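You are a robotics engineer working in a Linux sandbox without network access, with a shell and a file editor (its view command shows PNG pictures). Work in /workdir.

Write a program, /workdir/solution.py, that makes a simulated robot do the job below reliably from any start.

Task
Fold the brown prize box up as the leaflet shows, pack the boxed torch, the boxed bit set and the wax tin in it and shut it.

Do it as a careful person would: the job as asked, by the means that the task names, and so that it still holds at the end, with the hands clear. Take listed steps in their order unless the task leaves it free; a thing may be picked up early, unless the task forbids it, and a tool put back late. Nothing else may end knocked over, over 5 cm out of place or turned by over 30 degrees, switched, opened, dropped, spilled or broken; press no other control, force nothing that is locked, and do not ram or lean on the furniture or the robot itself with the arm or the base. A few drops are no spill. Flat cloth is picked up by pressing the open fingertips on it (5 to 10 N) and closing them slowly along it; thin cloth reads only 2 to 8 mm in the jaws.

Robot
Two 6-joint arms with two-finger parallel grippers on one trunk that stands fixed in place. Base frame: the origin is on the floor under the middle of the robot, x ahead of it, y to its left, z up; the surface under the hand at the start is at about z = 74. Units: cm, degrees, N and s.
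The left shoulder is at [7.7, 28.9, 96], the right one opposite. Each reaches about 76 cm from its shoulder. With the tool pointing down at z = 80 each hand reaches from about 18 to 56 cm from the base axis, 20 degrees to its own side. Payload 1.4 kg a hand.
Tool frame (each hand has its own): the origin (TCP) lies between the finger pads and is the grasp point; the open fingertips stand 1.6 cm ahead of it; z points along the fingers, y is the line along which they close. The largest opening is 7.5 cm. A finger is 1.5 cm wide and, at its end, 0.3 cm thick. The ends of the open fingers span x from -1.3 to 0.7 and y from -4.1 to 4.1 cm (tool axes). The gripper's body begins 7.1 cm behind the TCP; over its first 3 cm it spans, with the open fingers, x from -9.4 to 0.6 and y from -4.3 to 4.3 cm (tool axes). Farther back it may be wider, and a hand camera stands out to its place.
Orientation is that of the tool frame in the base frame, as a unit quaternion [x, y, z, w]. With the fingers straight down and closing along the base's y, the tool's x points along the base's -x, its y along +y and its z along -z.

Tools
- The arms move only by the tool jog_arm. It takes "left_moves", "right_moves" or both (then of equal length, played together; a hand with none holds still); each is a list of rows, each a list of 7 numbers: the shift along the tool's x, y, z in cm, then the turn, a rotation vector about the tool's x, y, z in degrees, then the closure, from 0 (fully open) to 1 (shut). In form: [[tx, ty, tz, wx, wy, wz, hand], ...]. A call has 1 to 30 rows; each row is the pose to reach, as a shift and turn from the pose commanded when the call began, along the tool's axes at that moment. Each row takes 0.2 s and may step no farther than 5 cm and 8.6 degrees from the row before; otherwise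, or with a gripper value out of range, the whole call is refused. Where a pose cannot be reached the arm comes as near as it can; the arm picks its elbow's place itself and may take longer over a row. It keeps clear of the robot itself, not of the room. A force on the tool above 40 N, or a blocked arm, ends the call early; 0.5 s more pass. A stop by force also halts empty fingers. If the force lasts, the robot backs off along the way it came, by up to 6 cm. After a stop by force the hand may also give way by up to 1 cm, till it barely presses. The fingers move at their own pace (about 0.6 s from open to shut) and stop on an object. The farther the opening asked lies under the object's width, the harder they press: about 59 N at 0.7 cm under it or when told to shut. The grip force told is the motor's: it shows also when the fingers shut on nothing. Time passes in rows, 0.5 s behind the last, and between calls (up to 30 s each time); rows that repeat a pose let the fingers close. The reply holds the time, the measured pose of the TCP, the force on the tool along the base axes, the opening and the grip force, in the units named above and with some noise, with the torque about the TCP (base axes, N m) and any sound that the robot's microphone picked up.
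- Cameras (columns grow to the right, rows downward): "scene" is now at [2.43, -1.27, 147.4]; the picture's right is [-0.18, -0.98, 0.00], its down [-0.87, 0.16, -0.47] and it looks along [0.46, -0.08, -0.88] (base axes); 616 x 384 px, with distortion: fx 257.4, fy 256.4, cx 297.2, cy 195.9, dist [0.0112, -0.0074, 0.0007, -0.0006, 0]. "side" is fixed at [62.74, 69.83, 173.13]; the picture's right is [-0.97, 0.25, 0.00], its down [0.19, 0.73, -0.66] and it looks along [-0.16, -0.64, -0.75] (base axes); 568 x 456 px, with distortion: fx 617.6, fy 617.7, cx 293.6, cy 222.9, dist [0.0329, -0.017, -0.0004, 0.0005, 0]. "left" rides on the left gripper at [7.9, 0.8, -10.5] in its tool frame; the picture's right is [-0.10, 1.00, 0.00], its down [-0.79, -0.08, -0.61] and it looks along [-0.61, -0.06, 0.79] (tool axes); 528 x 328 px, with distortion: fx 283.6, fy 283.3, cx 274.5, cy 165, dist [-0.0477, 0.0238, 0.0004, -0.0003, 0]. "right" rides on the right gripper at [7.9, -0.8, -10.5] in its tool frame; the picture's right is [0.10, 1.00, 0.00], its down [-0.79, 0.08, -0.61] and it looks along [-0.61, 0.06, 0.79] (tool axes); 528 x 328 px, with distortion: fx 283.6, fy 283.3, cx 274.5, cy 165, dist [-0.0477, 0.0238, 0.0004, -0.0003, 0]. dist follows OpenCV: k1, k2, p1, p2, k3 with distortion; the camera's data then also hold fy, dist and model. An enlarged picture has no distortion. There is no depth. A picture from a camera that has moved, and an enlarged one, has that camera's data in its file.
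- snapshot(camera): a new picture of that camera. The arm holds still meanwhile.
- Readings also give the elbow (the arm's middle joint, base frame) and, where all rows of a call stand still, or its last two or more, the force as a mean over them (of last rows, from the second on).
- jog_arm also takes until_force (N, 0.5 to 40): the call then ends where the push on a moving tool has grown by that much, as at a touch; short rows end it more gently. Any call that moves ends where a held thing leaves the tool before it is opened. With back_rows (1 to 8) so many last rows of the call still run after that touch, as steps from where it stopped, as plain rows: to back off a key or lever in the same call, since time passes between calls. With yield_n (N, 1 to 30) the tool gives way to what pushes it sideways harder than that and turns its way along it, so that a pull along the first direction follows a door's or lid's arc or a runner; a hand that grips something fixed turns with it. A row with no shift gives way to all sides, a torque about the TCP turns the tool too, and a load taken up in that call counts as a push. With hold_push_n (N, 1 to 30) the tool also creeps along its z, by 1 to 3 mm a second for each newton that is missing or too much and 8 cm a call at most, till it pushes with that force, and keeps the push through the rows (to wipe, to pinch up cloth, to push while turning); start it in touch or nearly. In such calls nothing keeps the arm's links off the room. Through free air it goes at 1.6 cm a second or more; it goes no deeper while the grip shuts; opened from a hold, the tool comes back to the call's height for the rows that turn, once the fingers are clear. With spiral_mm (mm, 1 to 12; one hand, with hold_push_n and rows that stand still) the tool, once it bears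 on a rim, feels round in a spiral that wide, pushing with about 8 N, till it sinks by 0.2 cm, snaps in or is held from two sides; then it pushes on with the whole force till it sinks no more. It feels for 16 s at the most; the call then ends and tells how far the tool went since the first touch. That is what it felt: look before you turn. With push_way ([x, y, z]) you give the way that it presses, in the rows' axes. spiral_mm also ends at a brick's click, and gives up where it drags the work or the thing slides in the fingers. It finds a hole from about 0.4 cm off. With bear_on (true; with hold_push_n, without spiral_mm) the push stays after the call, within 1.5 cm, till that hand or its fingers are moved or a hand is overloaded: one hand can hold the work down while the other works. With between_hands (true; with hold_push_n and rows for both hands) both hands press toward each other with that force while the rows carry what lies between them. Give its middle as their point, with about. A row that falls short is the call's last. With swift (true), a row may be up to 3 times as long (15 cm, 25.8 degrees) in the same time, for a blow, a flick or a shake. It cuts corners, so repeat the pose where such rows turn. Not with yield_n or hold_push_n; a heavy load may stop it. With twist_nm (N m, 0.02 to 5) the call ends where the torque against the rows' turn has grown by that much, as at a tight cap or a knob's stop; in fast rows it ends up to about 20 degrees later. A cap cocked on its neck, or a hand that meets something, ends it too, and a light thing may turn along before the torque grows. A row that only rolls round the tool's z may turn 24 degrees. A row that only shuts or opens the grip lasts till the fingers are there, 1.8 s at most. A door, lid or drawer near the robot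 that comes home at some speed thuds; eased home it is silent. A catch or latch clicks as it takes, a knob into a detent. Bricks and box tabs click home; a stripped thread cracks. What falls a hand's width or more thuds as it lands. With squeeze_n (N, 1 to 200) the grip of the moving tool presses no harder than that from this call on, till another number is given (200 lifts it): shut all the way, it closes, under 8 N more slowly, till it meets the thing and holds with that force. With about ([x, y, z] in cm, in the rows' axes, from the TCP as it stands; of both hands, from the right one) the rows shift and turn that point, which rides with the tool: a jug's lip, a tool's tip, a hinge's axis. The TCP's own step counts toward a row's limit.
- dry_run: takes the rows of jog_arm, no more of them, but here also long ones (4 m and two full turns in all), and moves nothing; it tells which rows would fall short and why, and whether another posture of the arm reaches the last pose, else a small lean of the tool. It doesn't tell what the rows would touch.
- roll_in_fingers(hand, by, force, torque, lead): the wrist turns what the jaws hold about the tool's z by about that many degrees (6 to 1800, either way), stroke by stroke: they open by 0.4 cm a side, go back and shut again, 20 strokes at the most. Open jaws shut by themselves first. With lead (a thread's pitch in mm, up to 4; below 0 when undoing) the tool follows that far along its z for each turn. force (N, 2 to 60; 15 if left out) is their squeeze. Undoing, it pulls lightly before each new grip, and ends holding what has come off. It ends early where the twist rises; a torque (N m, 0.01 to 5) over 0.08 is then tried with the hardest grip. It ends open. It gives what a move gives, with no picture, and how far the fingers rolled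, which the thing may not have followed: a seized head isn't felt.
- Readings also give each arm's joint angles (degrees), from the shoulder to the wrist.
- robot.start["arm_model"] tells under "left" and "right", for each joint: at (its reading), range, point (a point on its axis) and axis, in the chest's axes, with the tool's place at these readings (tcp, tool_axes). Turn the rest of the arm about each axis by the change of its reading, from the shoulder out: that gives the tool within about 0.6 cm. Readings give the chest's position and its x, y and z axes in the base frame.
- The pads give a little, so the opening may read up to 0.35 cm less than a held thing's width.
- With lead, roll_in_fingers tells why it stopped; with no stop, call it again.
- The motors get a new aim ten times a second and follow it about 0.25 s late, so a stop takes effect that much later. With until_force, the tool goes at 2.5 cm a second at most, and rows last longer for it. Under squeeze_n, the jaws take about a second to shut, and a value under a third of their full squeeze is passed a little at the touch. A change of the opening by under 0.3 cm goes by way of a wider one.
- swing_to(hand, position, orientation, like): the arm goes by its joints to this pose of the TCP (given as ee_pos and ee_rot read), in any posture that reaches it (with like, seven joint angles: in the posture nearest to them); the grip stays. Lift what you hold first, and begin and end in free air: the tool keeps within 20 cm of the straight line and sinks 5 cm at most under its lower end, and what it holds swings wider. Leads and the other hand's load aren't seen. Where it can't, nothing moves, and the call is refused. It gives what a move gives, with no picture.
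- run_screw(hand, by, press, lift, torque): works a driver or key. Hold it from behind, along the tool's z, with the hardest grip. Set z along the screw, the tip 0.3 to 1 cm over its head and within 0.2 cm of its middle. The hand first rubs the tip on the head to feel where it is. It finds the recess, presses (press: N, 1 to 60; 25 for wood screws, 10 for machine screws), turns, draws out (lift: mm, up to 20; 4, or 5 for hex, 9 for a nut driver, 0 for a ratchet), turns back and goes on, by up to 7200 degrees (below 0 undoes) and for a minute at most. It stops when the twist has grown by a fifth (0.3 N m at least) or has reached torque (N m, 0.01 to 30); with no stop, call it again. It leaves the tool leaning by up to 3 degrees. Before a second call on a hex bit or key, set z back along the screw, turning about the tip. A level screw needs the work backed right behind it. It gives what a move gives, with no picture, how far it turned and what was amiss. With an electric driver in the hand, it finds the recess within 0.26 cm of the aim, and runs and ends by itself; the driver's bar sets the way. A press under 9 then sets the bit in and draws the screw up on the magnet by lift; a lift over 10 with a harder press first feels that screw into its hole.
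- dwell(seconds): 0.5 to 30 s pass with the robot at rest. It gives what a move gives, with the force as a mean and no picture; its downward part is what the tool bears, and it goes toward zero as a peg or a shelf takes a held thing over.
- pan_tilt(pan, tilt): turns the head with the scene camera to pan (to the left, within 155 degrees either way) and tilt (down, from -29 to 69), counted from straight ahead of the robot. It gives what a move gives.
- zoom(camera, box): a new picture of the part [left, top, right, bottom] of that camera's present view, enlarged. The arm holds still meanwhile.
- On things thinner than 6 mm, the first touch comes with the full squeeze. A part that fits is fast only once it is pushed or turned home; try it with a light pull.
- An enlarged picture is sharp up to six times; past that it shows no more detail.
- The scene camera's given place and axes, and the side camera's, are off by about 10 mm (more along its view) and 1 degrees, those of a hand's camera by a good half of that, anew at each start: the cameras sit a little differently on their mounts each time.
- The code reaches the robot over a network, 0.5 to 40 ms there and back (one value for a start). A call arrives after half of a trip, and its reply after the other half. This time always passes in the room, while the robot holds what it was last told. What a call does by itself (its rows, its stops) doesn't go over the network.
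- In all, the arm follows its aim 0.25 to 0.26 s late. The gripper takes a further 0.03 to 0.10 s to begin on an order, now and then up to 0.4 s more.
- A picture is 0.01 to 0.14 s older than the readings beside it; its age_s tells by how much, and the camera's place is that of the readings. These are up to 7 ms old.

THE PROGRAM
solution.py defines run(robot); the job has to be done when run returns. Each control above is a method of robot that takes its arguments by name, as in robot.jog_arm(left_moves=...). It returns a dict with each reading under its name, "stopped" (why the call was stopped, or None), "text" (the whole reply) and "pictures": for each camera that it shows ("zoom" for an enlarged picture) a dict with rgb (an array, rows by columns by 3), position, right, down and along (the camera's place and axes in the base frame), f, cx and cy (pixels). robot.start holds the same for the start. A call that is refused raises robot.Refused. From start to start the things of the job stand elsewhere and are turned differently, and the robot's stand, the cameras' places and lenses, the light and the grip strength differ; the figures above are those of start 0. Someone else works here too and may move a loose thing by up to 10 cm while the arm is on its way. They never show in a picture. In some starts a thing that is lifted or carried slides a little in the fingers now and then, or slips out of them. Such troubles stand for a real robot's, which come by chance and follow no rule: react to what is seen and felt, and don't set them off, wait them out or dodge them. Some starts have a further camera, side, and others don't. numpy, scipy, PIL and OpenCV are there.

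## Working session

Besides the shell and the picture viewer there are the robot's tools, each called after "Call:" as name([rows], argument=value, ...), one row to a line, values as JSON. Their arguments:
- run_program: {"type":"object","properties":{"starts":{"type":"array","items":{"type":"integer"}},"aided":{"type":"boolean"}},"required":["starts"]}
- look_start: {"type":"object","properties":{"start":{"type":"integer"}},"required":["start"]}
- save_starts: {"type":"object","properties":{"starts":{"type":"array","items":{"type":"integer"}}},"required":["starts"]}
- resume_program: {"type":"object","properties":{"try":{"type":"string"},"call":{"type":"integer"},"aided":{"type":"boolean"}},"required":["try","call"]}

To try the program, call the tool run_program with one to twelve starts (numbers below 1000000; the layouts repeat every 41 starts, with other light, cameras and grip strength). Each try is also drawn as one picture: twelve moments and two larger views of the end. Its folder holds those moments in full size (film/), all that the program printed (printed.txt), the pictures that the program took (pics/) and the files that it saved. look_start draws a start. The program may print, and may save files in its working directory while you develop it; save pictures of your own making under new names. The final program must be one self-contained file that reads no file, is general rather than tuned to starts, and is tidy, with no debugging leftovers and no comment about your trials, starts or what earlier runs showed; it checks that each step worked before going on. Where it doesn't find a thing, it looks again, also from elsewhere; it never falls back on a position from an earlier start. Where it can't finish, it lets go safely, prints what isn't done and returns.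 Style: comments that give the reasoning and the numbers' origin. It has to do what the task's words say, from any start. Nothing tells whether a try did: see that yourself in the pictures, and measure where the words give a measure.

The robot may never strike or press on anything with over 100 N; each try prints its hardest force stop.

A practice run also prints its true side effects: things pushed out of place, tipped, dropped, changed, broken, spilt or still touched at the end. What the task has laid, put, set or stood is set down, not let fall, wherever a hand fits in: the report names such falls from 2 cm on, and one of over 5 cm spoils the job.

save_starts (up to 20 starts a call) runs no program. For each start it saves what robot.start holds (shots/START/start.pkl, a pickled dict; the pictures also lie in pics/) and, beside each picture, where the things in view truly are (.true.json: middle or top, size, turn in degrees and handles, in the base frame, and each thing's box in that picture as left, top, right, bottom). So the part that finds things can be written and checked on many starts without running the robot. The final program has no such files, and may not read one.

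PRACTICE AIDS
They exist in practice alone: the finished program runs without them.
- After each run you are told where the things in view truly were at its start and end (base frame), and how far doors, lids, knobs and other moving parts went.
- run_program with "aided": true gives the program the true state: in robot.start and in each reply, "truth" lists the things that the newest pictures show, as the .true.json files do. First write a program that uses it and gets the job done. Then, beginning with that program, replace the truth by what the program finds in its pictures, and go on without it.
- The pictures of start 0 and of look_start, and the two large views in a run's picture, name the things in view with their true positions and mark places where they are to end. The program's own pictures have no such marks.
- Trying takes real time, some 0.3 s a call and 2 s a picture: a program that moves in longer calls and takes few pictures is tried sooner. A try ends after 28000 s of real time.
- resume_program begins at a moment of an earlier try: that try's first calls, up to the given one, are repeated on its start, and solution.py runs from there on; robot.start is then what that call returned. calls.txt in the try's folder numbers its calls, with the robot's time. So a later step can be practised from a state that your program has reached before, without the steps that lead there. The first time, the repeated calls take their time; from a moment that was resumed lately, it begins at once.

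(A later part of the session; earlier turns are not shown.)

```bash
cd /workdir && wc -l src/*.py && cat src/70_fold.py
```

```text
   146 src/10_geom.py
   181 src/20_arm.py
   128 src/25_card.py
   153 src/30_vision.py
   186 src/35_track.py
   234 src/40_rig.py
   292 src/60_plan.py
   174 src/65_survey.py
   607 src/70_fold.py
   138 src/80_pack.py
   200 src/90_job.py
  2439 total


# ------------------------------------------------------------------ folding
# A crease springs back to about 0.58 of the angle that it was held at, so flaps that must stand by
# themselves are folded well past upright.

SET_TIME = 5                    # a fold goes on setting for about this many seconds
SEATED = -3.3                   # at this rock one finger stands on the card and the other on the table

# Scooping the front wall up with one finger. Each step gives the wall's angle, how far the fingertip is past
# the edge, the share of the thrust along the card that lets friction carry the edge, and the finger's twist.
# A fingertip holds on the cut edge only up to some 25 degrees, so it walks under it before that: twisted to
# bear on one corner, it tilts the other corner down, and then twists over onto that one.
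SCOOP = [(0, 0, 0.9, 5), (9, 0, 0.8, 5), (11, 0.3, 0.75, 5), (15, 0.3, 0.75, -6), (35, 0.4, 0.6, -4), (50, 0.6, 0.4, 0),
         (70, 1.0, 0.1, 0)]
# Creasing the inner wall in the jaws: the three creases' angles, the opening, and the force (inward,
# upward). Whichever crease gives first takes the whole bend. So the chain is kept straight while the front wall
# is raised, and the wall is let back before the inner wall is bent; that puts the most torque on the right crease.
CREASING = [((72, 4, 4), 2, 3, -1.5), ((74, 3, 3), 0, 3, -1), ((90, 1, 1), 0, 4, -1), ((64, 4, 4), 0, 0, -2),
            ((54, 12, 40), 0, -3, -4), ((30, 11, 78), 0, -1, -5), ((46, 0, 48), 0, 0, 0), ((46, 0, 47), 3, 0, 0)]
THRUST = 10                     # along the card, enough for friction to carry an edge against its crease
GIVE = 0.025                    # cm per newton by which pressing fingertips read lower than they are
CREASE_TORQUE = 21              # N cm, of one of the long creases

# Rolling a chain of panels over with a fingertip. Each step gives the angle of the first crease,
# that of the further ones together, the hand's rock, its opening, and the force (inward, upward)
# that a crease's 14 N cm asks for there. At first the finger also pushes along the card, so
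# that friction carries the edge up. The jaws open to keep the front wall upright from outside
# while the inner wall goes down.
FRONT_RAISE = [(0, 0, -40, 0, 5, 0.5), (35, 0, -40, 0, 6, 2), (55, 0, -40, 0, 5.5, 2.5), (75, 0, -35, 0, 5.5, 1.5),
               (96, 0, -25, 0, 6.5, -1)]
FRONT_ROLL = [(0, 0, -40, 0, 0.5, 0), (70, 66, -42, 1.5, 1.8, -1.5), (78, 75, -44, 1, 1.5, -2.5), (92, 62, -44, 0.01, 3, -1.5),
              (90, 86, -30, 0.2, 0, -12), (89, 105, -22, 0.3, -1, -18), (89, 125, -14, 0.5, -1, -19),
              (90, 145, -8, 0.5, 0, -16), (90, 160, -4, 0.3, 0, -12), (90, 174, 0, 0.01, 0, -8)]
FRONT_ROLL_AGAIN = [FRONT_ROLL[0], (92, 86, -30, 0.01, 4, -1), (90, 105, -22, 0.1, 2.5, -8), *FRONT_ROLL[-4:]]
BACK_ROLL = [(0, 0, -14, 0, 0.5, 0.3), (33, 7, -22, 0, 1, 0.3), (45, 15, -35, 0, 1, 0), (55, 24, -50, 0, 1.3, -0.7),
             (72, 24, -45, 0, 2, 0), (91, 24, -40, 0, 3, 0)]
LID_ROLL = [(0, 0, -32, 0, 0.5, 0), (62, 10, -42, 0, 1, -0.3), (76, 16, -42, 0, 1.5, 0), (86, 27, -40, 0, 1.8, -0.4),
            (89, 41, -36, 0, 1.6, -1.3)]
RIM_SPOTS = V(*product((-5, 0, 5), [7.0], [4.4]))           # on top of the rolled front wall


class Astride:
    """A hand whose jaws close across a crease. Its inner finger is the one toward the parent
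    panel, and `rock` leans the hand that way, which raises the outer finger."""

    def __init__(self, crease, along, facing, tilt):
        self.frame, self.axes = crease @ Pose((0, along, 0)), tool(facing, tilt, 90)
        self.inside = 0         # how far from the crease the inner finger stands

    def pose(self, inner, rock, width):
        """The hand's pose with the inner fingertip at this place."""
        return lifted(self.frame @ Pose(inner, RY(rock)) @ Pose((-width / 2, 0, 0), self.axes))

    def hooking(self, outer, rock, width, force=(0, 0, 0), twist=0):
        """The stop with the outer fingertip at this place."""
        pose = self.frame @ Pose(outer, RZ(twist) @ RY(rock)) @ Pose((width / 2, 0, 0), self.axes)
        return stop(lifted(pose), width, self.frame.R @ force)

    def standing(self, rock, width, load=19, asked=None, share=0.0):
        """The stop with the inner finger on the parent panel; `share` of the load is on the outer one."""
        pose = self.pose((self.inside, 0, CARD / 2 - SINK), rock, width)
        return stop(pose, width if asked is None else asked, self.frame.R @ V(0.17, 0, -1) * load,
                    self.frame @ V(self.inside - share * width, 0, 0))

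    def clamping(self, rock, radius, opening=0.0, press=0.0):
        """The stop with the jaws round a flap that leans by `rock`, their tips this far from the crease."""
        return stop(lifted(self.frame @ Pose(R=RY(rock)) @ Pose((0, 0, radius), self.axes)), opening, V(0, 0, -press))


def sprung_back(held):
    """The angle that a crease keeps after it has been held at this one."""
    return 0.63 * max(held - 11.5, 0)


def ways_astride(crease, places, tilts):
    """Either hand, either way round, at these places along a crease and tilted so along it, with a cost."""
    for hand, along, facing, tilt in product(HANDS, places, (-90, 90), tilts):
        yield hand, Astride(crease, along, facing, tilt), abs(tilt) / 50 + abs(along - places[0]) / 60


def free_edge(card, first, last):
    """The outer corner of the last panel's free edge, seen from the first panel's crease,
    and that panel's slope."""
    frame = card.crease[first].inv() @ card.frame[last]
    return frame @ V(-PANELS[last].length, 0, -CARD / 2), (atan2(frame.R[0, 2], frame.R[0, 0]) + 45) % 360 - 45


def touching(card, name, spot, R, force=0.0, gap=0.0):
    """The stop at which shut fingers with these axes, their tips at `spot` of a panel, just
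    meet its outer face or its edge."""
    frame, panel = card.frame[name], PANELS[name]
    tip = Pose(frame @ spot, R)
    local = (frame.inv() @ tip) @ finger_edges(0)
    over = ((local[:, :2] > panel.low[:2]) & (local[:, :2] < panel.high[:2])).all(1)
    return stop(tip.shifted(-frame.R[:, 2] * (local[over, 2].max() + CARD / 2 + gap)), 0, force * frame.R[:, 2])


def cornering(card, name, way, force=0.0, slack=0.0, press=2.0, rock=None, width=None):
    """The stop with one fingertip on the shut side of the lid and the other on one of its flaps,
    2 cm from the crease. Less `rock` than the way's own lifts that other finger off."""
    *place, full_rock = way
    inside = 2.2 * cos(full_rock) / sin(-full_rock)
    if width is None:
        width = min((inside + CARD / 2 + 2 * cos(card.angles[name]) + slack) / cos(full_rock), FULL_OPENING)
    pose = Astride(card.crease[name] @ Pose(R=RX(180)), *place).pose((inside, 0, CARD / 2), rock or full_rock, width)
    return stop(pose, width, force * card.frame[name].R[:, 2] + press * card.frame["lid"].R[:, 2])


def roll_strokes(card, chain, steps, overlaps, places=(0, -3, 3)):
    """Ways to take a chain of panels through these steps. The fingertip reaches `overlaps` cm
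    past the free edge, which rests on the finger's back until the card is steeper than that."""
    first, *further = chain
    begun, bent = card.angles[first], sum(card.angles[name] for name in further)
    skipped = sum(step[0] < begun + 5 for step in steps[1:])
    steps, overlaps = steps[:1] + steps[1 + skipped:], overlaps[:1] + overlaps[1 + skipped:]
    cards, tips, widths = [], [], []
    for (angle, bend, rock, slack, *_), overlap in zip(steps, overlaps):
        bend = max(bend, bent)
        nearer = np.interp(bend, (50, 105, 140, 180), (0, 8, 24, 58)) if len(further) > 1 else bend
        cards.append(card.bent(dict(zip(chain, (max(angle, begun), nearer, bend - nearer)))))
        edge, slope = free_edge(cards[-1], first, chain[-1])
        slope = max(slope, 101 + rock)          # the finger tapers by 11 degrees
        tips.append(edge + RY(slope) @ V(overlap, 0, 0) - V(0.2 * max(sin(slope), 0), 0, 0))
        widths.append(slack and slack + (CARD / 2 + tips[-1] @ RY(angle)[:, 2]) / sin(angle - rock))
    strokes = []
    for hand, way, cost in ways_astride(card.crease[first], places, range(-40, 41, 10)):
        stops = [stop(way.pose(tip, rock, width), width, way.frame.R @ V(inward, 0, upward))
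                 for tip, width, (_, _, rock, _, inward, upward) in zip(tips, widths, steps)]
        beside = stop(way.pose(tips[0] - V(1.2 + overlaps[0] / 2, 0, 0), steps[0][2], 0), 0)
        strokes.append(Stroke(hand, [up(beside, 5), beside, *stops, up(stops[-1], 5)],
                              [card] * 2 + cards + cards[-1:], cost / 2, way))
    return allowed(strokes, [*chain, "inner wall", "lid flap"])


def front_strokes(card):
    """Ways to roll the front wall. One that has sprung back from an earlier roll is curled so far that
    a push on the inner wall would jam it on the ears; then the outer finger rights the wall first."""
    places, overlaps = (0, -4, 4, -6.3, 6.3), [0.9] * 7 + [1.0, 1.2, 1.2]
    if card.angles["wall top"] + card.angles["inner wall"] < 75:
        return roll_strokes(card, FRONT_CHAIN, FRONT_ROLL, overlaps, places)
    strokes = roll_strokes(card.bent(dict(zip(FRONT_CHAIN, (50, 0, 75)))), FRONT_CHAIN, FRONT_ROLL_AGAIN, overlaps[3:], places)
    angles = min(card.angles["front wall"], 55) - 18, 60, 78, 94, 94
    for stroke in strokes:
        righting = [stroke.detail.hooking(RY(angle) @ V(-3.1, 0, -CARD / 2), -42, width, V(force, 0, 0))
                    for angle, width, force in zip(angles, (7, 7, 7, 7, 4.2), (0, 1.5, 3.5, 5, 5))]
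        stroke.stops[:3] = [stop(righting[0][0] @ Pose((0, 0, -6)), 7), *righting]
        stroke.cards[:3] = [card, card, *[card.bent({"front wall": angle}) for angle in angles[1:]]]
        stroke.shared = len(stroke.stops)
    return strokes


class Folder(Survey):
    """The strokes that fold, shut and shift the box."""

    def begin_pinned(self, strokes, spots=FLOOR_SPOTS, force=HOLD_FORCE):
        """Choose among strokes, pin the box with the other hand and go to the stroke's start."""
        if not strokes:
            raise NoRoom("no hand can get there")
        cards = [strokes[0].cards[k] for k in np.linspace(0, strokes[0].shared - 1, 5).astype(int)]
        stroke, hold = self.best_pair(strokes, [hold for hand in HANDS for hold in self.holds(hand, cards, spots, force)])
        self.approach({hold.hand: hold.stops[0], stroke.hand: stroke.stops[0]})
        self.pin(hold)
        return stroke, hold

    def lift_stroke(self, name, lifts):
        """Raise a flat flap: the inner finger pins the card, the outer one is squeezed against the
        flap's cut edge, and rocking the hand carries that up by friction. Each lift leaves the
        edge higher, so the next takes it deeper in the jaws and gets farther."""
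        edge, angle = free_edge(self.card, name, name)
        length, inside, strokes = PANELS[name].length, min(7.05 + edge[0], 4.2), []
        for hand, way, cost in ways_astride(self.card.crease[name], (0, -2, 2), (0, -10, 10, -20, 20)):
            way.inside = inside
            stops = [up(way.standing(-3, 7.5), 6), way.standing(-3, 7.5), way.standing(14, 4.4), up(way.standing(8, 7.5), 6)]
            reach = np.linalg.norm(way.frame.p - self.arms[hand].foot)          # the less stretched arm is the stiffer
            strokes.append(Stroke(hand, stops, [self.card] * 4, cost + reach / 200, way))
        stroke = self.best_alone(allowed(strokes, [name, PANELS[name].parent]))
        hand, arm, at = stroke.hand, self.arms[stroke.hand], stroke.detail.standing
        narrow = inside + 0.2
        self.approach({hand: stroke.stops[0]})
        self.go(hand, up(at(SEATED, 7.5), 1.0))
        self.settle(hand, tolerance=0.25)
        for _ in range(lifts + 2):
            # A flat flap offers only 3 mm to hold, so it needs the most squeeze, and a share
            # of the press to keep the outer finger right down on the table.
            squeeze, press, share = (np.interp(angle, (4, 18), ends) for ends in ((14, 10), (21, 18), (0.35, 0)))
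            width = inside + length * cos(angle)
            self.go(hand, at(SEATED, 7.5, 0), at(SEATED, 7.5, 2.5, share=0.5), at(SEATED, width, 2.5, share=0.5),
                    at(SEATED, width, 14, share=share), speed=2.5)
            arm.asked_opening = narrow
            self.go(hand, *[at(SEATED, width - 0.3, load, narrow, share) for load in (14, 14, 14, 16, 18, press)], squeeze_n=5)
            self.note('| sq', hand, name)
            seated = arm.opening - length * cos(angle - SEATED)
            for rock in SEATED, 9 if angle < 4 else 14:
                slant = np.degrees(np.arcsin(min(sin(angle - SEATED) + inside / length * (sin(rock) - sin(SEATED)), 0.9)))
                width = max(seated * cos(rock) + length * cos(slant), narrow)
                self.go(hand, at(rock, width, press, narrow, share * (rock < 0)), speed=1.2, squeeze_n=squeeze)
            self.note(rock, hand, name)
            if arm.opening > max(width - 0.9, narrow + 0.3):          # else the jaws have slid over the edge
                self.wait(SET_TIME / 2)
                angle, lifts = sprung_back(rock + slant), lifts - 1
            arm.asked_opening = arm.opening
            self.go(hand, at(rock / 2, 7.5, 8), up(at(0, 7.5), 0.8), speed=6, squeeze_n=200)
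            if not lifts:
                break
        self.go(hand, stroke.stops[-1])

    def clamp_stroke(self, name, most):
        """Shut the jaws on a flap whose edge is off the table, and lean it over toward `most`.
        The edge sticks on the outer pad while the inner finger slides out along the card and rights it."""
        edge, angle = free_edge(self.card, name, name)
        length, strokes = PANELS[name].length, []
        for (hand, way, cost), first, last in product(ways_astride(self.card.crease[name], (0, -2, 2), range(-30, 31, 15)),
                                                      (-16, -10, -4), range(most - 90, 15, -8)):
            # The inner finger needs room in the fold.
            depth = min((edge[2] + CARD / 2) / cos(first), length - np.interp(last, (35, 60), (0.7, 1.3)))
            tip, slants = edge - RY(first) @ V(0, 0, depth), np.linspace(min(angle - first, 80), 90, 5)
            over = way.hooking(tip - V(0.8, 0, 0), first, 2.4 - edge[0])
            closing = [way.hooking(tip + RY(first + slant - angle) @ edge - edge, first,
                                   (depth * cos(slant) + CARD) / sin(slant), V(0, 0, -4)) for slant in slants]
            leaning = [way.clamping(rock, length - depth, 0, 4) for rock in np.linspace(first, last, 5)]
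            stops = [up(over, 5), over, *closing, *leaning, *[way.clamping(0, length - depth, wide) for wide in (0, 4)],
< truncated lines 236-387 >
...roke.score)
                lean = best.stops[-2][0].gap(pinch[0])[1]
                ends.append(Stroke(best.hand, [pinch, pinch, up(pinch, 8)], [rolled] * 3, 1 - best.score + lean / 300,
                                   [stroke for stroke in leading if stroke.hand == best.hand], shared=2))
        end, press = self.best_pair(allowed(ends, touched), allowed(presses, touched))
        hand, pinch = end.hand, end.stops[0][0]
        try:
            if self.card.rolled:
                self.approach({hand: up(stop(pinch, 3.5), 6)})
                self.go(hand, pinch)
            else:
                self.roll_over(end, rolled)
            self.lock_tabs(hand, pinch, press)
        except Trouble:
            # A wall that springs back would wedge in half-open jaws and be carried off.
            if self.arms[hand].tip.gap(pinch)[0] < 9:
                self.withdraw(hand, 0, FULL_OPENING)
            raise

    def roll_over(self, end, rolled):
        """Curl the inner wall over the ears and down inside the front wall, and end with both in the jaws."""
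        for stroke in end.detail:           # the pinning hand has to keep clear of that end too
            stroke.balls = np.vstack([stroke.balls, end.balls])
        along = (self.card.pose.inv() @ end.stops[0][0].p)[0]
        stroke, hold = self.begin_pinned(end.detail, FLOOR_SPOTS[abs(FLOOR_SPOTS[:, 0] - along) < 4.6])
        hand, extra, self.clicked = stroke.hand, 0, False
        self.go(hand, stroke.stops[1])
        self.settle(hand)
        self.go(hand, *stroke.stops[2:-7], speed=3)
        self.note('', hand, *FRONT_CHAIN, 'near front ear')
        # The ears spring up under the wall's top; press on until the fingertip is as low as it should be.
        for pose, opening, push in stroke.stops[-7:-1]:
            for _ in range(6):
                self.go(hand, (pose, opening, push - V(0, 0, extra, 0, 0, 0)), speed=3)
                high = self.arms[hand].tip.p[2] - pose.p[2] + GIVE * (extra - push[2])
                extra = np.clip(extra + 4 * (high - 0.3), 0, 9)
                if high < 0.45:
                    break
            self.note(int(extra), hand, *FRONT_CHAIN, 'near front ear', 'near side')
        if self.above_aim(hand) > 1.2 or self.arms[hand].opening > 2.5:
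            raise Trouble("the inner wall did not go down")
        self.go(hand, end.stops[0])
        self.card = rolled
        self.unpin(hold)

    def lock_tabs(self, hand, pinch, press):
        """Press on the wall's top while the jaws sweep the tabs to and fro over their slots."""
        presser, across, landed = self.arms[press.hand], self.card.pose.R[:, 1], False
        self.travel({press.hand: press.stops[0]})
        for narrowest in 0.8, 0.8, 0.7, 0.9, 0.8, 0.7, 0.6:
            if not landed:          # the wall is where the pinching jaws hold it
                top = press.stops[1][0].shifted((self.arms[hand].tip.p - pinch.p) @ across * across), *press.stops[1][1:]
                self.go(press.hand, up(top, 1.2))
                self.settle(press.hand)
                self.go(press.hand, up(top, 0), up(top, 0), speed=4)
            self.go(press.hand, top)
            self.go(hand, *[stop(pinch, narrowest)] * 2, speed=0.3)
            self.note(narrowest, hand, *FRONT_CHAIN)
            self.go(hand, *[stop(pinch, 1.3)] * 2)
            if self.clicked:
                break
            # The presser starts afresh if it has slid off the narrow top, or the tabs may have gone past their slots.
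            landed = abs(self.card.pose.R.T @ (presser.tip.p - top[0].p))[1:].max() < 0.6 and narrowest != 0.7
            if not landed:
                self.withdraw(press.hand, max(top[0].p[2] + 1.5 - presser.tip.p[2], 0), 0)
        self.go(hand, *[stop(pinch, 2.5)] * 2)
        self.unpin(press)
        self.rest(press.hand)
        wide = 2.5 if self.clicked else FULL_OPENING         # a wall that springs back must not wedge in the jaws
        self.go(hand, stop(pinch, wide), stop(pinch, wide), up(stop(pinch, wide), 8))

    def lid_lift(self):
        """Lift the lid by a wing, so that it springs back to lie clear of the table."""
        angles = np.linspace((self.card.angles["back wall"], self.card.angles["lid"]), (50, 6), 5)
        cards = [self.card.bent({"back wall": wall, "lid": lid}) for wall, lid in angles]
        turns, strokes = angles.sum(1) - angles[0].sum(), []
        for hand, side, facing, tilt, place in product(HANDS, SIDES, (-90, 90), (-30, -20, -10, 0), (-22, -19)):
            wing = side + " wing"
            spot = PANELS[wing].flat.inv() @ V(9.5 * SIDES[side], place, CARD / 2)
            stops = [stop(Pose(card.frame[wing] @ spot, card.pose.R @ tool(facing, tilt + 0.85 * turn, 90)), 3.5)
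                     for card, turn in zip(cards, turns)]
            strokes.append(Stroke(hand, [stop(stops[0][0] @ Pose((0, 0, -6)), 3.5), *stops], [cards[0], *cards]))
        stroke, hold = self.begin_pinned(allowed(strokes, ["lid", "near wing", "far wing"]))
        hand, poses = stroke.hand, [place[0] for place in stroke.stops[1:]]
        self.go(hand, stroke.stops[1], stroke.stops[1], *[stop(poses[0], 0)] * 3, *poses[1:], speed=7, squeeze_n=20)
        self.wait(SET_TIME - 1)
        self.peek()
        self.go(hand, poses[3], poses[2], stop(poses[2], 3.5), poses[2], poses[2] @ Pose((0, 0, -6)), squeeze_n=200)
        self.card = cards[2]
        self.unpin(hold)

    def back_stroke(self):
        """Reach under the lid and hold the back wall upright against the ears. It goes stop by stop,
        so that the trailing arm doesn't cut the corners."""
        stroke, hold = self.begin_pinned(roll_strokes(self.card, BACK_CHAIN, BACK_ROLL, [1.5, 1.5, 2.5] + [10.5] * 3))
        for place in stroke.stops[1:-1]:
            self.go(stroke.hand, place, speed=6)
            self.note('', stroke.hand, *BACK_CHAIN)
        self.wait(SET_TIME - 1)
        self.peek()
        eased = stroke.stops[-4][0]             # ease the lid back to where it stands by itself
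        self.go(stroke.hand, stroke.stops[-3], stop(eased), eased.shifted(self.card.pose.R @ V(0, -3, 0)), speed=6)
        self.card = self.card.bent({"back wall": sprung_back(90), "lid": sprung_back(25)})
        self.unpin(hold)

    def pushes(self, hand, name, spot, cards, forces):
        """Ways to bring shut fingers up to a panel's outer face and push on it through these states."""
        strokes = []
        for R, cost in self.attitudes(hand, cards[0].frame[name] @ spot):
            beside = touching(cards[0], name, spot, R, gap=1.2)
            stops = [touching(card, name, spot, R, force) for card, force in zip(cards, forces)]
            standoff = max(np.linalg.norm(place[0].p - card.frame[name] @ spot) for place, card in zip(stops[1:], cards[1:]))
            strokes.append(Stroke(hand, [stop(beside[0] @ Pose((0, 0, -2)), 0), beside, *stops], cards[:1] * 2 + cards,
                                  cost + standoff / 3))
        return allowed(strokes, [name, "lid"])

    def together(self, right, left, speed=3):
        self.run({"right": self.line("right", [right], speed), "left": self.line("left", [left], speed)})

    def shut_stroke(self):
        """Bring the lid down with its wings inside the sides and its flap inside the front wall."""
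        if self.card.lid_turn < 137:        # beyond that the wings are inside already
            self.tuck_wings()
            self.wary = False
        self.tuck_flap()

    def tuck_wings(self):
        """The wings spring out too far to pass the sides. So the right hand brings the lid over,
        reaches round its edge with one finger, and the two hands squeeze both wings in at once."""
        # The near wing is asked to go much farther, because the finger on the lid gives way to the one on the wing.
        cards = [self.card.bent({"back wall": 89, "lid": lid, **dict(zip(WINGS, wings))})
                 for lid, wings in ((41, ()), (41, (114, 96)), (64, (110, 96)))]
        # 2.5 N do for a wing that stands at 73 degrees, and it gives 5 degrees to each further newton.
        squeeze = 2.5 + np.clip((73 - self.card.angles["near wing"]) / 5 + 3 * self.variety, 0, 4)
        forces, grips = (0, squeeze, squeeze - 0.5), []
        for way in product([0], (-90, 90), range(-30, 31, 10), (-24, -30)):
            turning = [cornering(cards[0], "near wing", way, slack=1.1, rock=rock, width=width)
                       for rock, width in ((5, 0), (5, None), (None, None))]
            stops = [cornering(card, "near wing", way, force) for card, force in zip(cards, forces)]
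            grips.append(Stroke("right", turning + stops, cards[:1] * 3 + cards, abs(way[2]) / 100, way))
        grip, push = self.best_pair(allowed(grips, ["lid", "near wing", "near side"]),
                                    self.pushes("left", "far wing", V(-2, 0, 0), cards, forces))
        along = (self.card.crease["lid"].inv() @ grip.stops[0][0].p)[1]
        strokes = roll_strokes(self.card, BACK_CHAIN, LID_ROLL, [3] + [7.3] * (len(LID_ROLL) - 1), places=[along])
        for stroke in strokes:
            stroke.stops[-1] = grip.stops[0]
        stroke, hold = self.begin_pinned([stroke for stroke in strokes if stroke.hand == "right"], RIM_SPOTS,
                                         self.card.pose.R @ V(0, -3, -12))
        for place in stroke.stops[1:] + grip.stops[1:3]:
            self.go("right", place, speed=5)
            self.note('', "right", *BACK_CHAIN, *WINGS)
        self.card = cards[0]
        self.go("left", up(hold.stops[-2], 0), hold.stops[-2][0] @ Pose((0, 0, -3)))
        self.travel({"left": push.stops[0]})
        for pair in zip(grip.stops[2:], push.stops[1:]):
            self.together(*pair)
            self.peek(w=26)
        if self.above_aim("right") > 0.7:
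            raise Trouble("a wing caught on its side")
        self.card = cards[-1].bent(dict.fromkeys(WINGS, 87))
        freed = [cornering(self.card, "near wing", grip.detail, slack=1.5, rock=rock, width=width)
                 for rock, width in ((None, None), (5, None), (5, 0))]
        self.together(freed[0], push.stops[0])
        self.go("right", *freed[1:], touching(self.card, "lid", V(-7.1, along, 0), stroke.stops[-3][0].R, 2), speed=5)

    def tuck_flap(self):
        """The left hand takes the lid over and bends its flap in, while the right one backs the box."""
        cards = [self.card, *[self.card.bent({"back wall": 89, "lid": lid, "lid flap": flap})
                              for lid, flap in ((67, 108), (83, 104))]]
        shut, forces, grips = cards[-1].bent({"lid": 91, "lid flap": 90}), (0, 2.2, 1.8), []
        for way in product((0, -3, 3), (-90, 90), range(-30, 31, 15), (-25, -35, -45)):
            over = cornering(self.card, "lid flap", way, slack=1.5, press=0)
            stops = [cornering(card, "lid flap", way, force) for card, force in zip(cards, forces)]
            pressing = [cornering(card, "lid flap", way, slack=1, rock=rock, press=press)
                        for card, rock, press in ((cards[-1], None, 3), (cards[-1], 5, 3), (shut, 5, 6))]
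            grips.append(Stroke("left", [up(over, 4), over, *stops, *pressing, up(pressing[-1], 5)],
                                cards[:1] * 2 + cards + cards[-1:] * 2 + [shut] * 2,
                                abs(way[0]) / 30 + abs(way[2]) / 100 - (way[3] + 25) / 100, way, shared=3))
        touched = ["lid", "lid flap", *FRONT_CHAIN]
        holding = self.arms["right"].target
        still = Stroke("right", [stop(holding, 0)] * 2, [self.card] * 2)
        grip, _ = self.best_pair(allowed(grips, touched), allowed([still], ["lid"]))
        along = (self.card.frame["back wall"].inv() @ grip.stops[1][0].p)[1]
        fence, _ = self.best_pair(self.pushes("right", "back wall", V(-3, along, 0), cards, forces),
                                  allowed([Stroke("left", grip.stops, grip.cards)], touched))
        self.approach({"left": grip.stops[0]})
        self.go("left", grip.stops[1], speed=5)
        self.go("right", holding @ Pose((0, 0, -4)))
        self.travel({"right": fence.stops[0]})
        for pair in zip(fence.stops[1:] + [fence.stops[2]], grip.stops[1:]):
            self.together(*pair)
            self.peek(w=26)
            if self.above_aim("left") > (1.5 if pair[1] is grip.stops[5] else 0.8):
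                raise Trouble("the lid caught on the walls")
        self.go("left", *grip.stops[-3:-1], speed=3)
        self.go("right", fence.stops[1], fence.stops[0])
        self.wait(SET_TIME)
        self.peek(w=26)
        self.go("left", up(grip.stops[-2], 0), grip.stops[-1], speed=3)
        self.card = shut

    def drag(self, goal):
        """Slide the blank to a new pose under a fingertip of each hand, or else under both of one hand."""
        cards = [Card(self.card.pose.toward(goal, share), self.card.angles) for share in (0, 0.1, 0.5, 1)]
        try:
            holds = self.best_pair(self.holds("left", cards, FLOOR_SPOTS[1::2], V(0, 0, -7)),
                                   self.holds("right", cards, V((0, -19, CARD), (4, -15, CARD)), V(0, 0, -7)))
        except NoRoom:
            holds = []
            for hand, y, facing, tilt in product(HANDS, (-6, -3, 0), range(0, 360, 30), range(-30, 31, 15)):
                tips = Pose((0, y, CARD - SINK), tool(facing, tilt, facing))
                cost = abs(tilt) / 100 + (y + 6) / 15          # pulled at its middle, the blank doesn't swing round
                holds.append(holding_down(hand, cards, [card.pose @ tips for card in cards], FULL_OPENING, V(0, 0, -11), cost))
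            holds = [self.best_alone(allowed(holds, ["floor", *BACK_CHAIN]))]
        self.approach({hold.hand: hold.stops[0] for hold in holds})
        self.pin(*holds)
        self.run({hold.hand: self.line(hold.hand, hold.stops[2:-1], 6) for hold in holds})
        self.card = cards[-1]
        self.unpin(*holds)

    def slide(self, goal):
        """Once the sides stand fast, one hand can take the box by a side and slide it to a new pose."""
        cards = [Card(self.card.pose.toward(goal, share), self.card.angles) for share in (0, 0, 0.5, 1, 1)]
        strokes = []
        for side in "near side", "far side":
            for hand, way, cost in ways_astride(self.card.crease[side], (0, -3, 3), range(-30, 31, 15)):
                grip = self.card.pose.inv() @ way.clamping(0, 2.9)[0]
                stops = [up(stop(card.pose @ grip, 2), height) for card, height in zip(cards, (4.5, 0, 0, 0, 4.5))]
                strokes += allowed([Stroke(hand, stops, cards, cost)], [side])
        stroke = self.best_alone(strokes)
        hand, (above, first, middle, last, away) = stroke.hand, stroke.stops
        self.approach({hand: above})
        self.go(hand, first, stop(first[0], 0), first[0], middle[0], last[0], last[0], last, last, away, speed=7)
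        self.card = cards[-1]
```

```bash
cd /workdir && cat src/40_rig.py
```

```text
# ------------------------------------------------------------------ moving

# Balls (x, y, z, radius) about the fingertips that cover a hand, measured on pictures:
# first both fingers, then camera, stalk, motor, plug and the plate that carries the fingers.
FINGER = [(0, -0.4, 0.4), (0, -1.5, 0.55), (-1.3, -1.5, 0.55), (0, -3, 0.6), (-1.4, -3, 0.6), (-2.8, -3, 0.6),
          (-0.3, -5, 0.9), (-2.5, -5, 0.8), (-4.8, -5, 0.7), (-0.6, -7.3, 1.3), (-4, -7.3, 1.2), (-8.3, -7.4, 1.2)]
FINGER_BALLS = 2 * len(FINGER)
HAND_BALLS = np.array(
    [(x, side * (radius - 0.25), z, radius) for side in (-1, 1) for x, z, radius in FINGER]
    + [(7.9, 0, -12.4, 2.1), (4.5, 0, -13, 1.0), (1.5, 0, -13.5, 1.0), (-4.4, 0, -12.5, 3.2), (-4.4, 0, -16, 3.2),
       (-8.3, 0, -12.3, 2.2)] + [(x, y, -9.5, 1.7) for x in (-0.6, -4.4, -8.2) for y in (-3.1, 0, 3.1)])
ARM_GAP = 2.0       # the robot, reckoning without the calibration, refuses to bring its arms nearer
# The plate that carries the arms, drawn out to take in their feet. Its sheen is as brown as the card.
PLATE = V(*product((0, 14.6), (-48, 48), [96]))
ROW_LIMIT = V(4.9, 8.5)         # just under the shift and the turn that a row may make


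def arm_balls(arm, q, opening, errors=None):
    """Balls that cover hand, wrist and forearm."""
    errors = arm.errors if errors is None else errors
    joints, axis, tcp = arm.links(q + errors[:6])
    hand = HAND_BALLS[:, :3].copy()
    hand[:FINGER_BALLS, 1] += np.sign(hand[:FINGER_BALLS, 1]) * opening / 2
    centres = [(tcp @ TIP) @ hand, [joints[3], joints[3] + 4.5 * axis, joints[3] + 7 * axis],
               np.linspace(joints[2], joints[1], 7)]
    return np.c_[arm.stand(errors) @ np.vstack(centres), np.r_[HAND_BALLS[:, 3], 3.4, 3.4, 4.8, [3.8] * 7]]


def stop(pose, opening=None, force=(0, 0, 0), at=None):
    """A place on a path: fingertip pose, opening, and the force to exert at the point `at`."""
    arm = np.zeros(3) if at is None else at - pose.p
    return pose, opening, np.r_[force, np.cross(arm, force)]


def jog_row(start, pose, opening):
    step = start.inv() @ pose
    return np.r_[step.p, to_rotvec(step.R), np.clip(1 - opening / FULL_OPENING, 0, 1)].tolist()


def in_step(paths):
    """The hands' paths row by row, the shorter one drawn out so that they end together."""
    count = max(len(path) for path in paths.values())
    return [{hand: path[k * len(path) // count] for hand, path in paths.items()} for k in range(count)]


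class Rig:
    """The robot, moved and seen in true coordinates."""

    def __init__(self, robot):
        self.robot = robot
        self.arms = {hand: Arm(hand, robot.start) for hand in HANDS}
        self.lenses = {name: View(picture, camera_pose(picture)) for name, picture in robot.start["pictures"].items()}
        self.head_fix = Pose()          # from the head camera's given pose to its true one
        self.clicked = False

    def take(self, reply):
        """Note a reply's readings, and whether the tabs were heard to click."""
        for arm in self.arms.values():
            arm.read(reply)
        self.clicked |= bool(re.search(r"heard: .*click", reply["text"]))
        return reply

    def in_small_steps(self, rows, limit=ROW_LIMIT):
        """Rows of {hand: (pose, opening)}, with more put in wherever they lie too far apart."""
        steps = [{hand: (self.arms[hand].commanded, None) for hand in rows[0]}]
        for row in rows:
            last = steps[-1]
            parts = int(np.max([last[hand][0].gap(row[hand][0]) / limit for hand in row])) + 1
            steps += [{hand: (last[hand][0].toward(pose, share), opening) for hand, (pose, opening) in row.items()}
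                      for share in np.arange(1, parts + 1) / parts]
        return steps[1:]

    def play(self, paths, carrying=False, **options):
        """Run joint paths {hand: [(joints, opening, push), ...]} together, a row each. Returns why
        the robot stopped or fell short, or None."""
        if min(joint_margin(q) for path in paths.values() for q, *_ in path) < 1.0:
            raise Trouble("a pose is out of reach")
        rows = [{hand: (self.arms[hand].lead(q, push), opening) for hand, (q, opening, push) in aims.items()}
                for aims in in_step(paths)]
        # Card that only passes between the fingers, or the jolt with which a meant push begins,
        # is no reason to give a stroke up.
        harmless = [] if carrying else ["left the tool"] * 4
        harmless += ["passed its limit"] * any(push.any() for path in paths.values() for *_, push in path)
        while rows:
            rows, moves = self.in_small_steps(rows), {}
            for hand in rows[0]:
                arm, (poses, openings) = self.arms[hand], zip(*(row[hand] for row in rows[:30]))
                # The robot makes a change under 0.3 cm by way of a wider opening, which would let the card go.
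                if abs(V(*openings) - arm.asked_opening).max() < 0.32:
                    openings = [arm.asked_opening] * len(poses)
                moves[hand + "_moves"] = [jog_row(arm.commanded, *row) for row in zip(poses, openings)]
                arm.commanded, arm.asked_opening = poses[-1], openings[-1]
            try:
                reply = self.take(self.robot.jog_arm(**moves, **options))
                why = reply["stopped"] or ("out of reach" if "out of reach" in reply["text"] else None)
            except self.robot.Refused as refusal:
                why = str(refusal)
            if not why:
                rows = rows[30:]
            elif excuse := next((words for words in harmless if words in why), None):
                harmless.remove(excuse)
                still = {hand: (arm.commanded, arm.asked_opening) for hand, arm in self.arms.items()}
                rows = [{**still, **row} for row in rows[int(re.search(r"\d+", why + " 1")[0]) - 1:] or rows[-1:]]
                for arm in self.arms.values():          # a stop ends the push of both hands
                    arm.commanded, arm.lost = arm.read_pose, True
                    if arm.asked_opening and abs(arm.opening - arm.asked_opening) < 0.3:
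                        arm.asked_opening = arm.opening
                for hand in HANDS:
                    if self.realign(hand):
                        self.realign(hand)
                rows[:1] = self.in_small_steps(rows[:1], V(0.5, 2))         # taken up with a jolt, it would slip
            else:
                self.start_afresh()
                return why
        return None

    def dry_run(self, rows):
        """The hands that the robot would not let follow these rows of {hand: joints}."""
        moves = {}
        for hand in rows[0]:
            arm = self.arms[hand]
            moves[hand + "_moves"] = [jog_row(arm.commanded, arm.nominal_pose(row[hand]), 4) for row in rows]
        text = self.robot.dry_run(**moves)["text"]
        return [hand for hand in HANDS if hand + " hand would fall short" in text]

    def line(self, hand, stops, speed=10):
        """A joint path along straight lines through fingertip poses, at `speed` cm/s.
        Bare poses will do as stops."""
        arm = self.arms[hand]
        here, opening, push, path = arm.target, arm.asked_opening, arm.push, []
        for place in stops:
            there, wanted, load = stop(place) if isinstance(place, Pose) else place
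            wanted = opening if wanted is None else wanted
            distance, angle = here.gap(there)
            distance = max(distance, abs(wanted - opening) / 2)
            rows = int(max(distance / min(0.2 * speed, 3), angle / min(6, 1.5 * speed),
                           abs(load - push)[:3].max() / 3.6)) + 1
            for share in np.arange(1, rows + 1) / rows:
                path.append((arm.joints_for(here.toward(there, share)), opening + share * (wanted - opening),
                             push + share * (load - push)))
            here, opening, push = there, wanted, load
        return path

    def through(self, hand, postures, opening):
        """A path through these joint angles on which all joints turn evenly, easing in and out."""
        arm, path = self.arms[hand], []
        for start, end in zip([arm.aim] + postures, postures):
            poses = [arm.nominal_pose(q) for q in np.linspace(start, end, 5)]
            distance, angle = np.max([a.gap(b) for a, b in zip(poses, poses[1:])], 0) * 4
            rows = int(max(distance / 4.2, angle / 7.2)) + 1
            for share in np.minimum((np.arange(rows + 1) + 0.4) / rows, 1):
                path.append((start + share * (end - start), opening, np.zeros(6)))
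        return path

    def run(self, paths, **options):
        why = self.play(paths, **options)
        if why:
            raise Trouble("a move was stopped (%s)" % why)

    def go(self, hand, *stops, speed=10, **options):
        self.run({hand: self.line(hand, stops, speed)}, **options)

    def above_aim(self, hand):
        """How far the fingertips are held up above their aim."""
        return self.arms[hand].tip.p[2] - self.arms[hand].target.p[2]

    def withdraw(self, hand, height, opening):
        """Stop pressing, wherever the hand has got to, and lift it; a stretched arm also draws it in."""
        arm = self.arms[hand]
        arm.aim = in_range(arm.q)
        self.play({hand: [(arm.aim, opening, share * arm.push) for share in (0.7, 0.4, 0.1, 0, 0)]}, squeeze_n=200)
        clear = arm.tip.shifted(V(0, 0, height))
        if arm.margin(arm.joints_for(clear)) < 2:
            clear = clear.shifted(0.4 * height * unit((arm.foot - clear.p) * V(1, 1, 0)))
        self.play({hand: [(in_range(q), *rest) for q, *rest in self.line(hand, [clear], 6)]})

    def realign(self, hand):
        """A stop shifts the pose that the robot counts rows from by an untold amount.
        A move to a pose given outright makes it known again. Tells whether that was stopped too."""
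        arm = self.arms[hand]
        if arm.lost:
            with suppress(self.robot.Refused):
                reply = self.robot.swing_to(hand=hand, position=arm.commanded.p.tolist(),
                                            orientation=Rotation.from_matrix(arm.commanded.R).as_quat().tolist())
                if self.take(reply)["stopped"]:
                    arm.commanded = arm.read_pose
                    return True
                arm.lost = False
        return False

    def start_afresh(self):
        """After a stop, go on from where the hands now are."""
        for hand, arm in self.arms.items():
            arm.resync()
            self.realign(hand)

    def wait(self, seconds):
        if self.take(self.robot.dwell(seconds=seconds))["stopped"]:
            self.start_afresh()

    def settle(self, *hands, tolerance=0.1):
        """Trim the command until the hands, in free air, are where they should be."""
        for _ in range(3):
            off = [self.arms[hand] for hand in hands
                   if self.arms[hand].tip.gap(self.arms[hand].target)[0] > tolerance]
            if not off:
                return
            for arm in off:
                miss = arm.aim - arm.link_angles
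                overshot = (miss * arm.heading < 0) & (abs(miss) > 0.12)
                arm.heading = np.where(overshot, np.sign(miss), arm.heading)
                arm.trim = np.clip(arm.trim + np.where(overshot, 0, miss), -1, 1)
            self.play({arm.name: [(arm.aim, arm.asked_opening, arm.push)] for arm in off})

    def hand_view(self, hand):
        arm = self.arms[hand]
        picture = self.robot.snapshot(camera=hand)["pictures"][hand]
        return View(picture, arm.true_camera(arm.link_angles, arm.errors))

    def head_view(self, points=None, margin=3):
        """The head camera's whole picture, or the part with these points and a margin, enlarged."""
        if points is None:
            picture = self.robot.snapshot(camera="scene")["pictures"]["scene"]
            self.lenses["scene"] = View(picture, camera_pose(picture))
        else:
            lens = self.lenses["scene"]
            pose, size = self.head_fix @ lens.pose, V(*lens.rgb.shape[1::-1])
            uv = lens.project(points, pose)
            extent = np.ptp(uv, axis=0) + 2 * margin * lens.focal / (pose.inv() @ points)[:, 2].mean()
            half = size / 2 * np.clip((extent / size).max(), 1 / 6, 1)
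            centre = np.clip((uv.min(0) + uv.max(0)) / 2, half, size - half)
            picture = self.robot.zoom(camera="scene", box=np.r_[centre - half, centre + half].tolist())["pictures"]["zoom"]
        return View(picture, self.head_fix @ camera_pose(picture), [PLATE])
```

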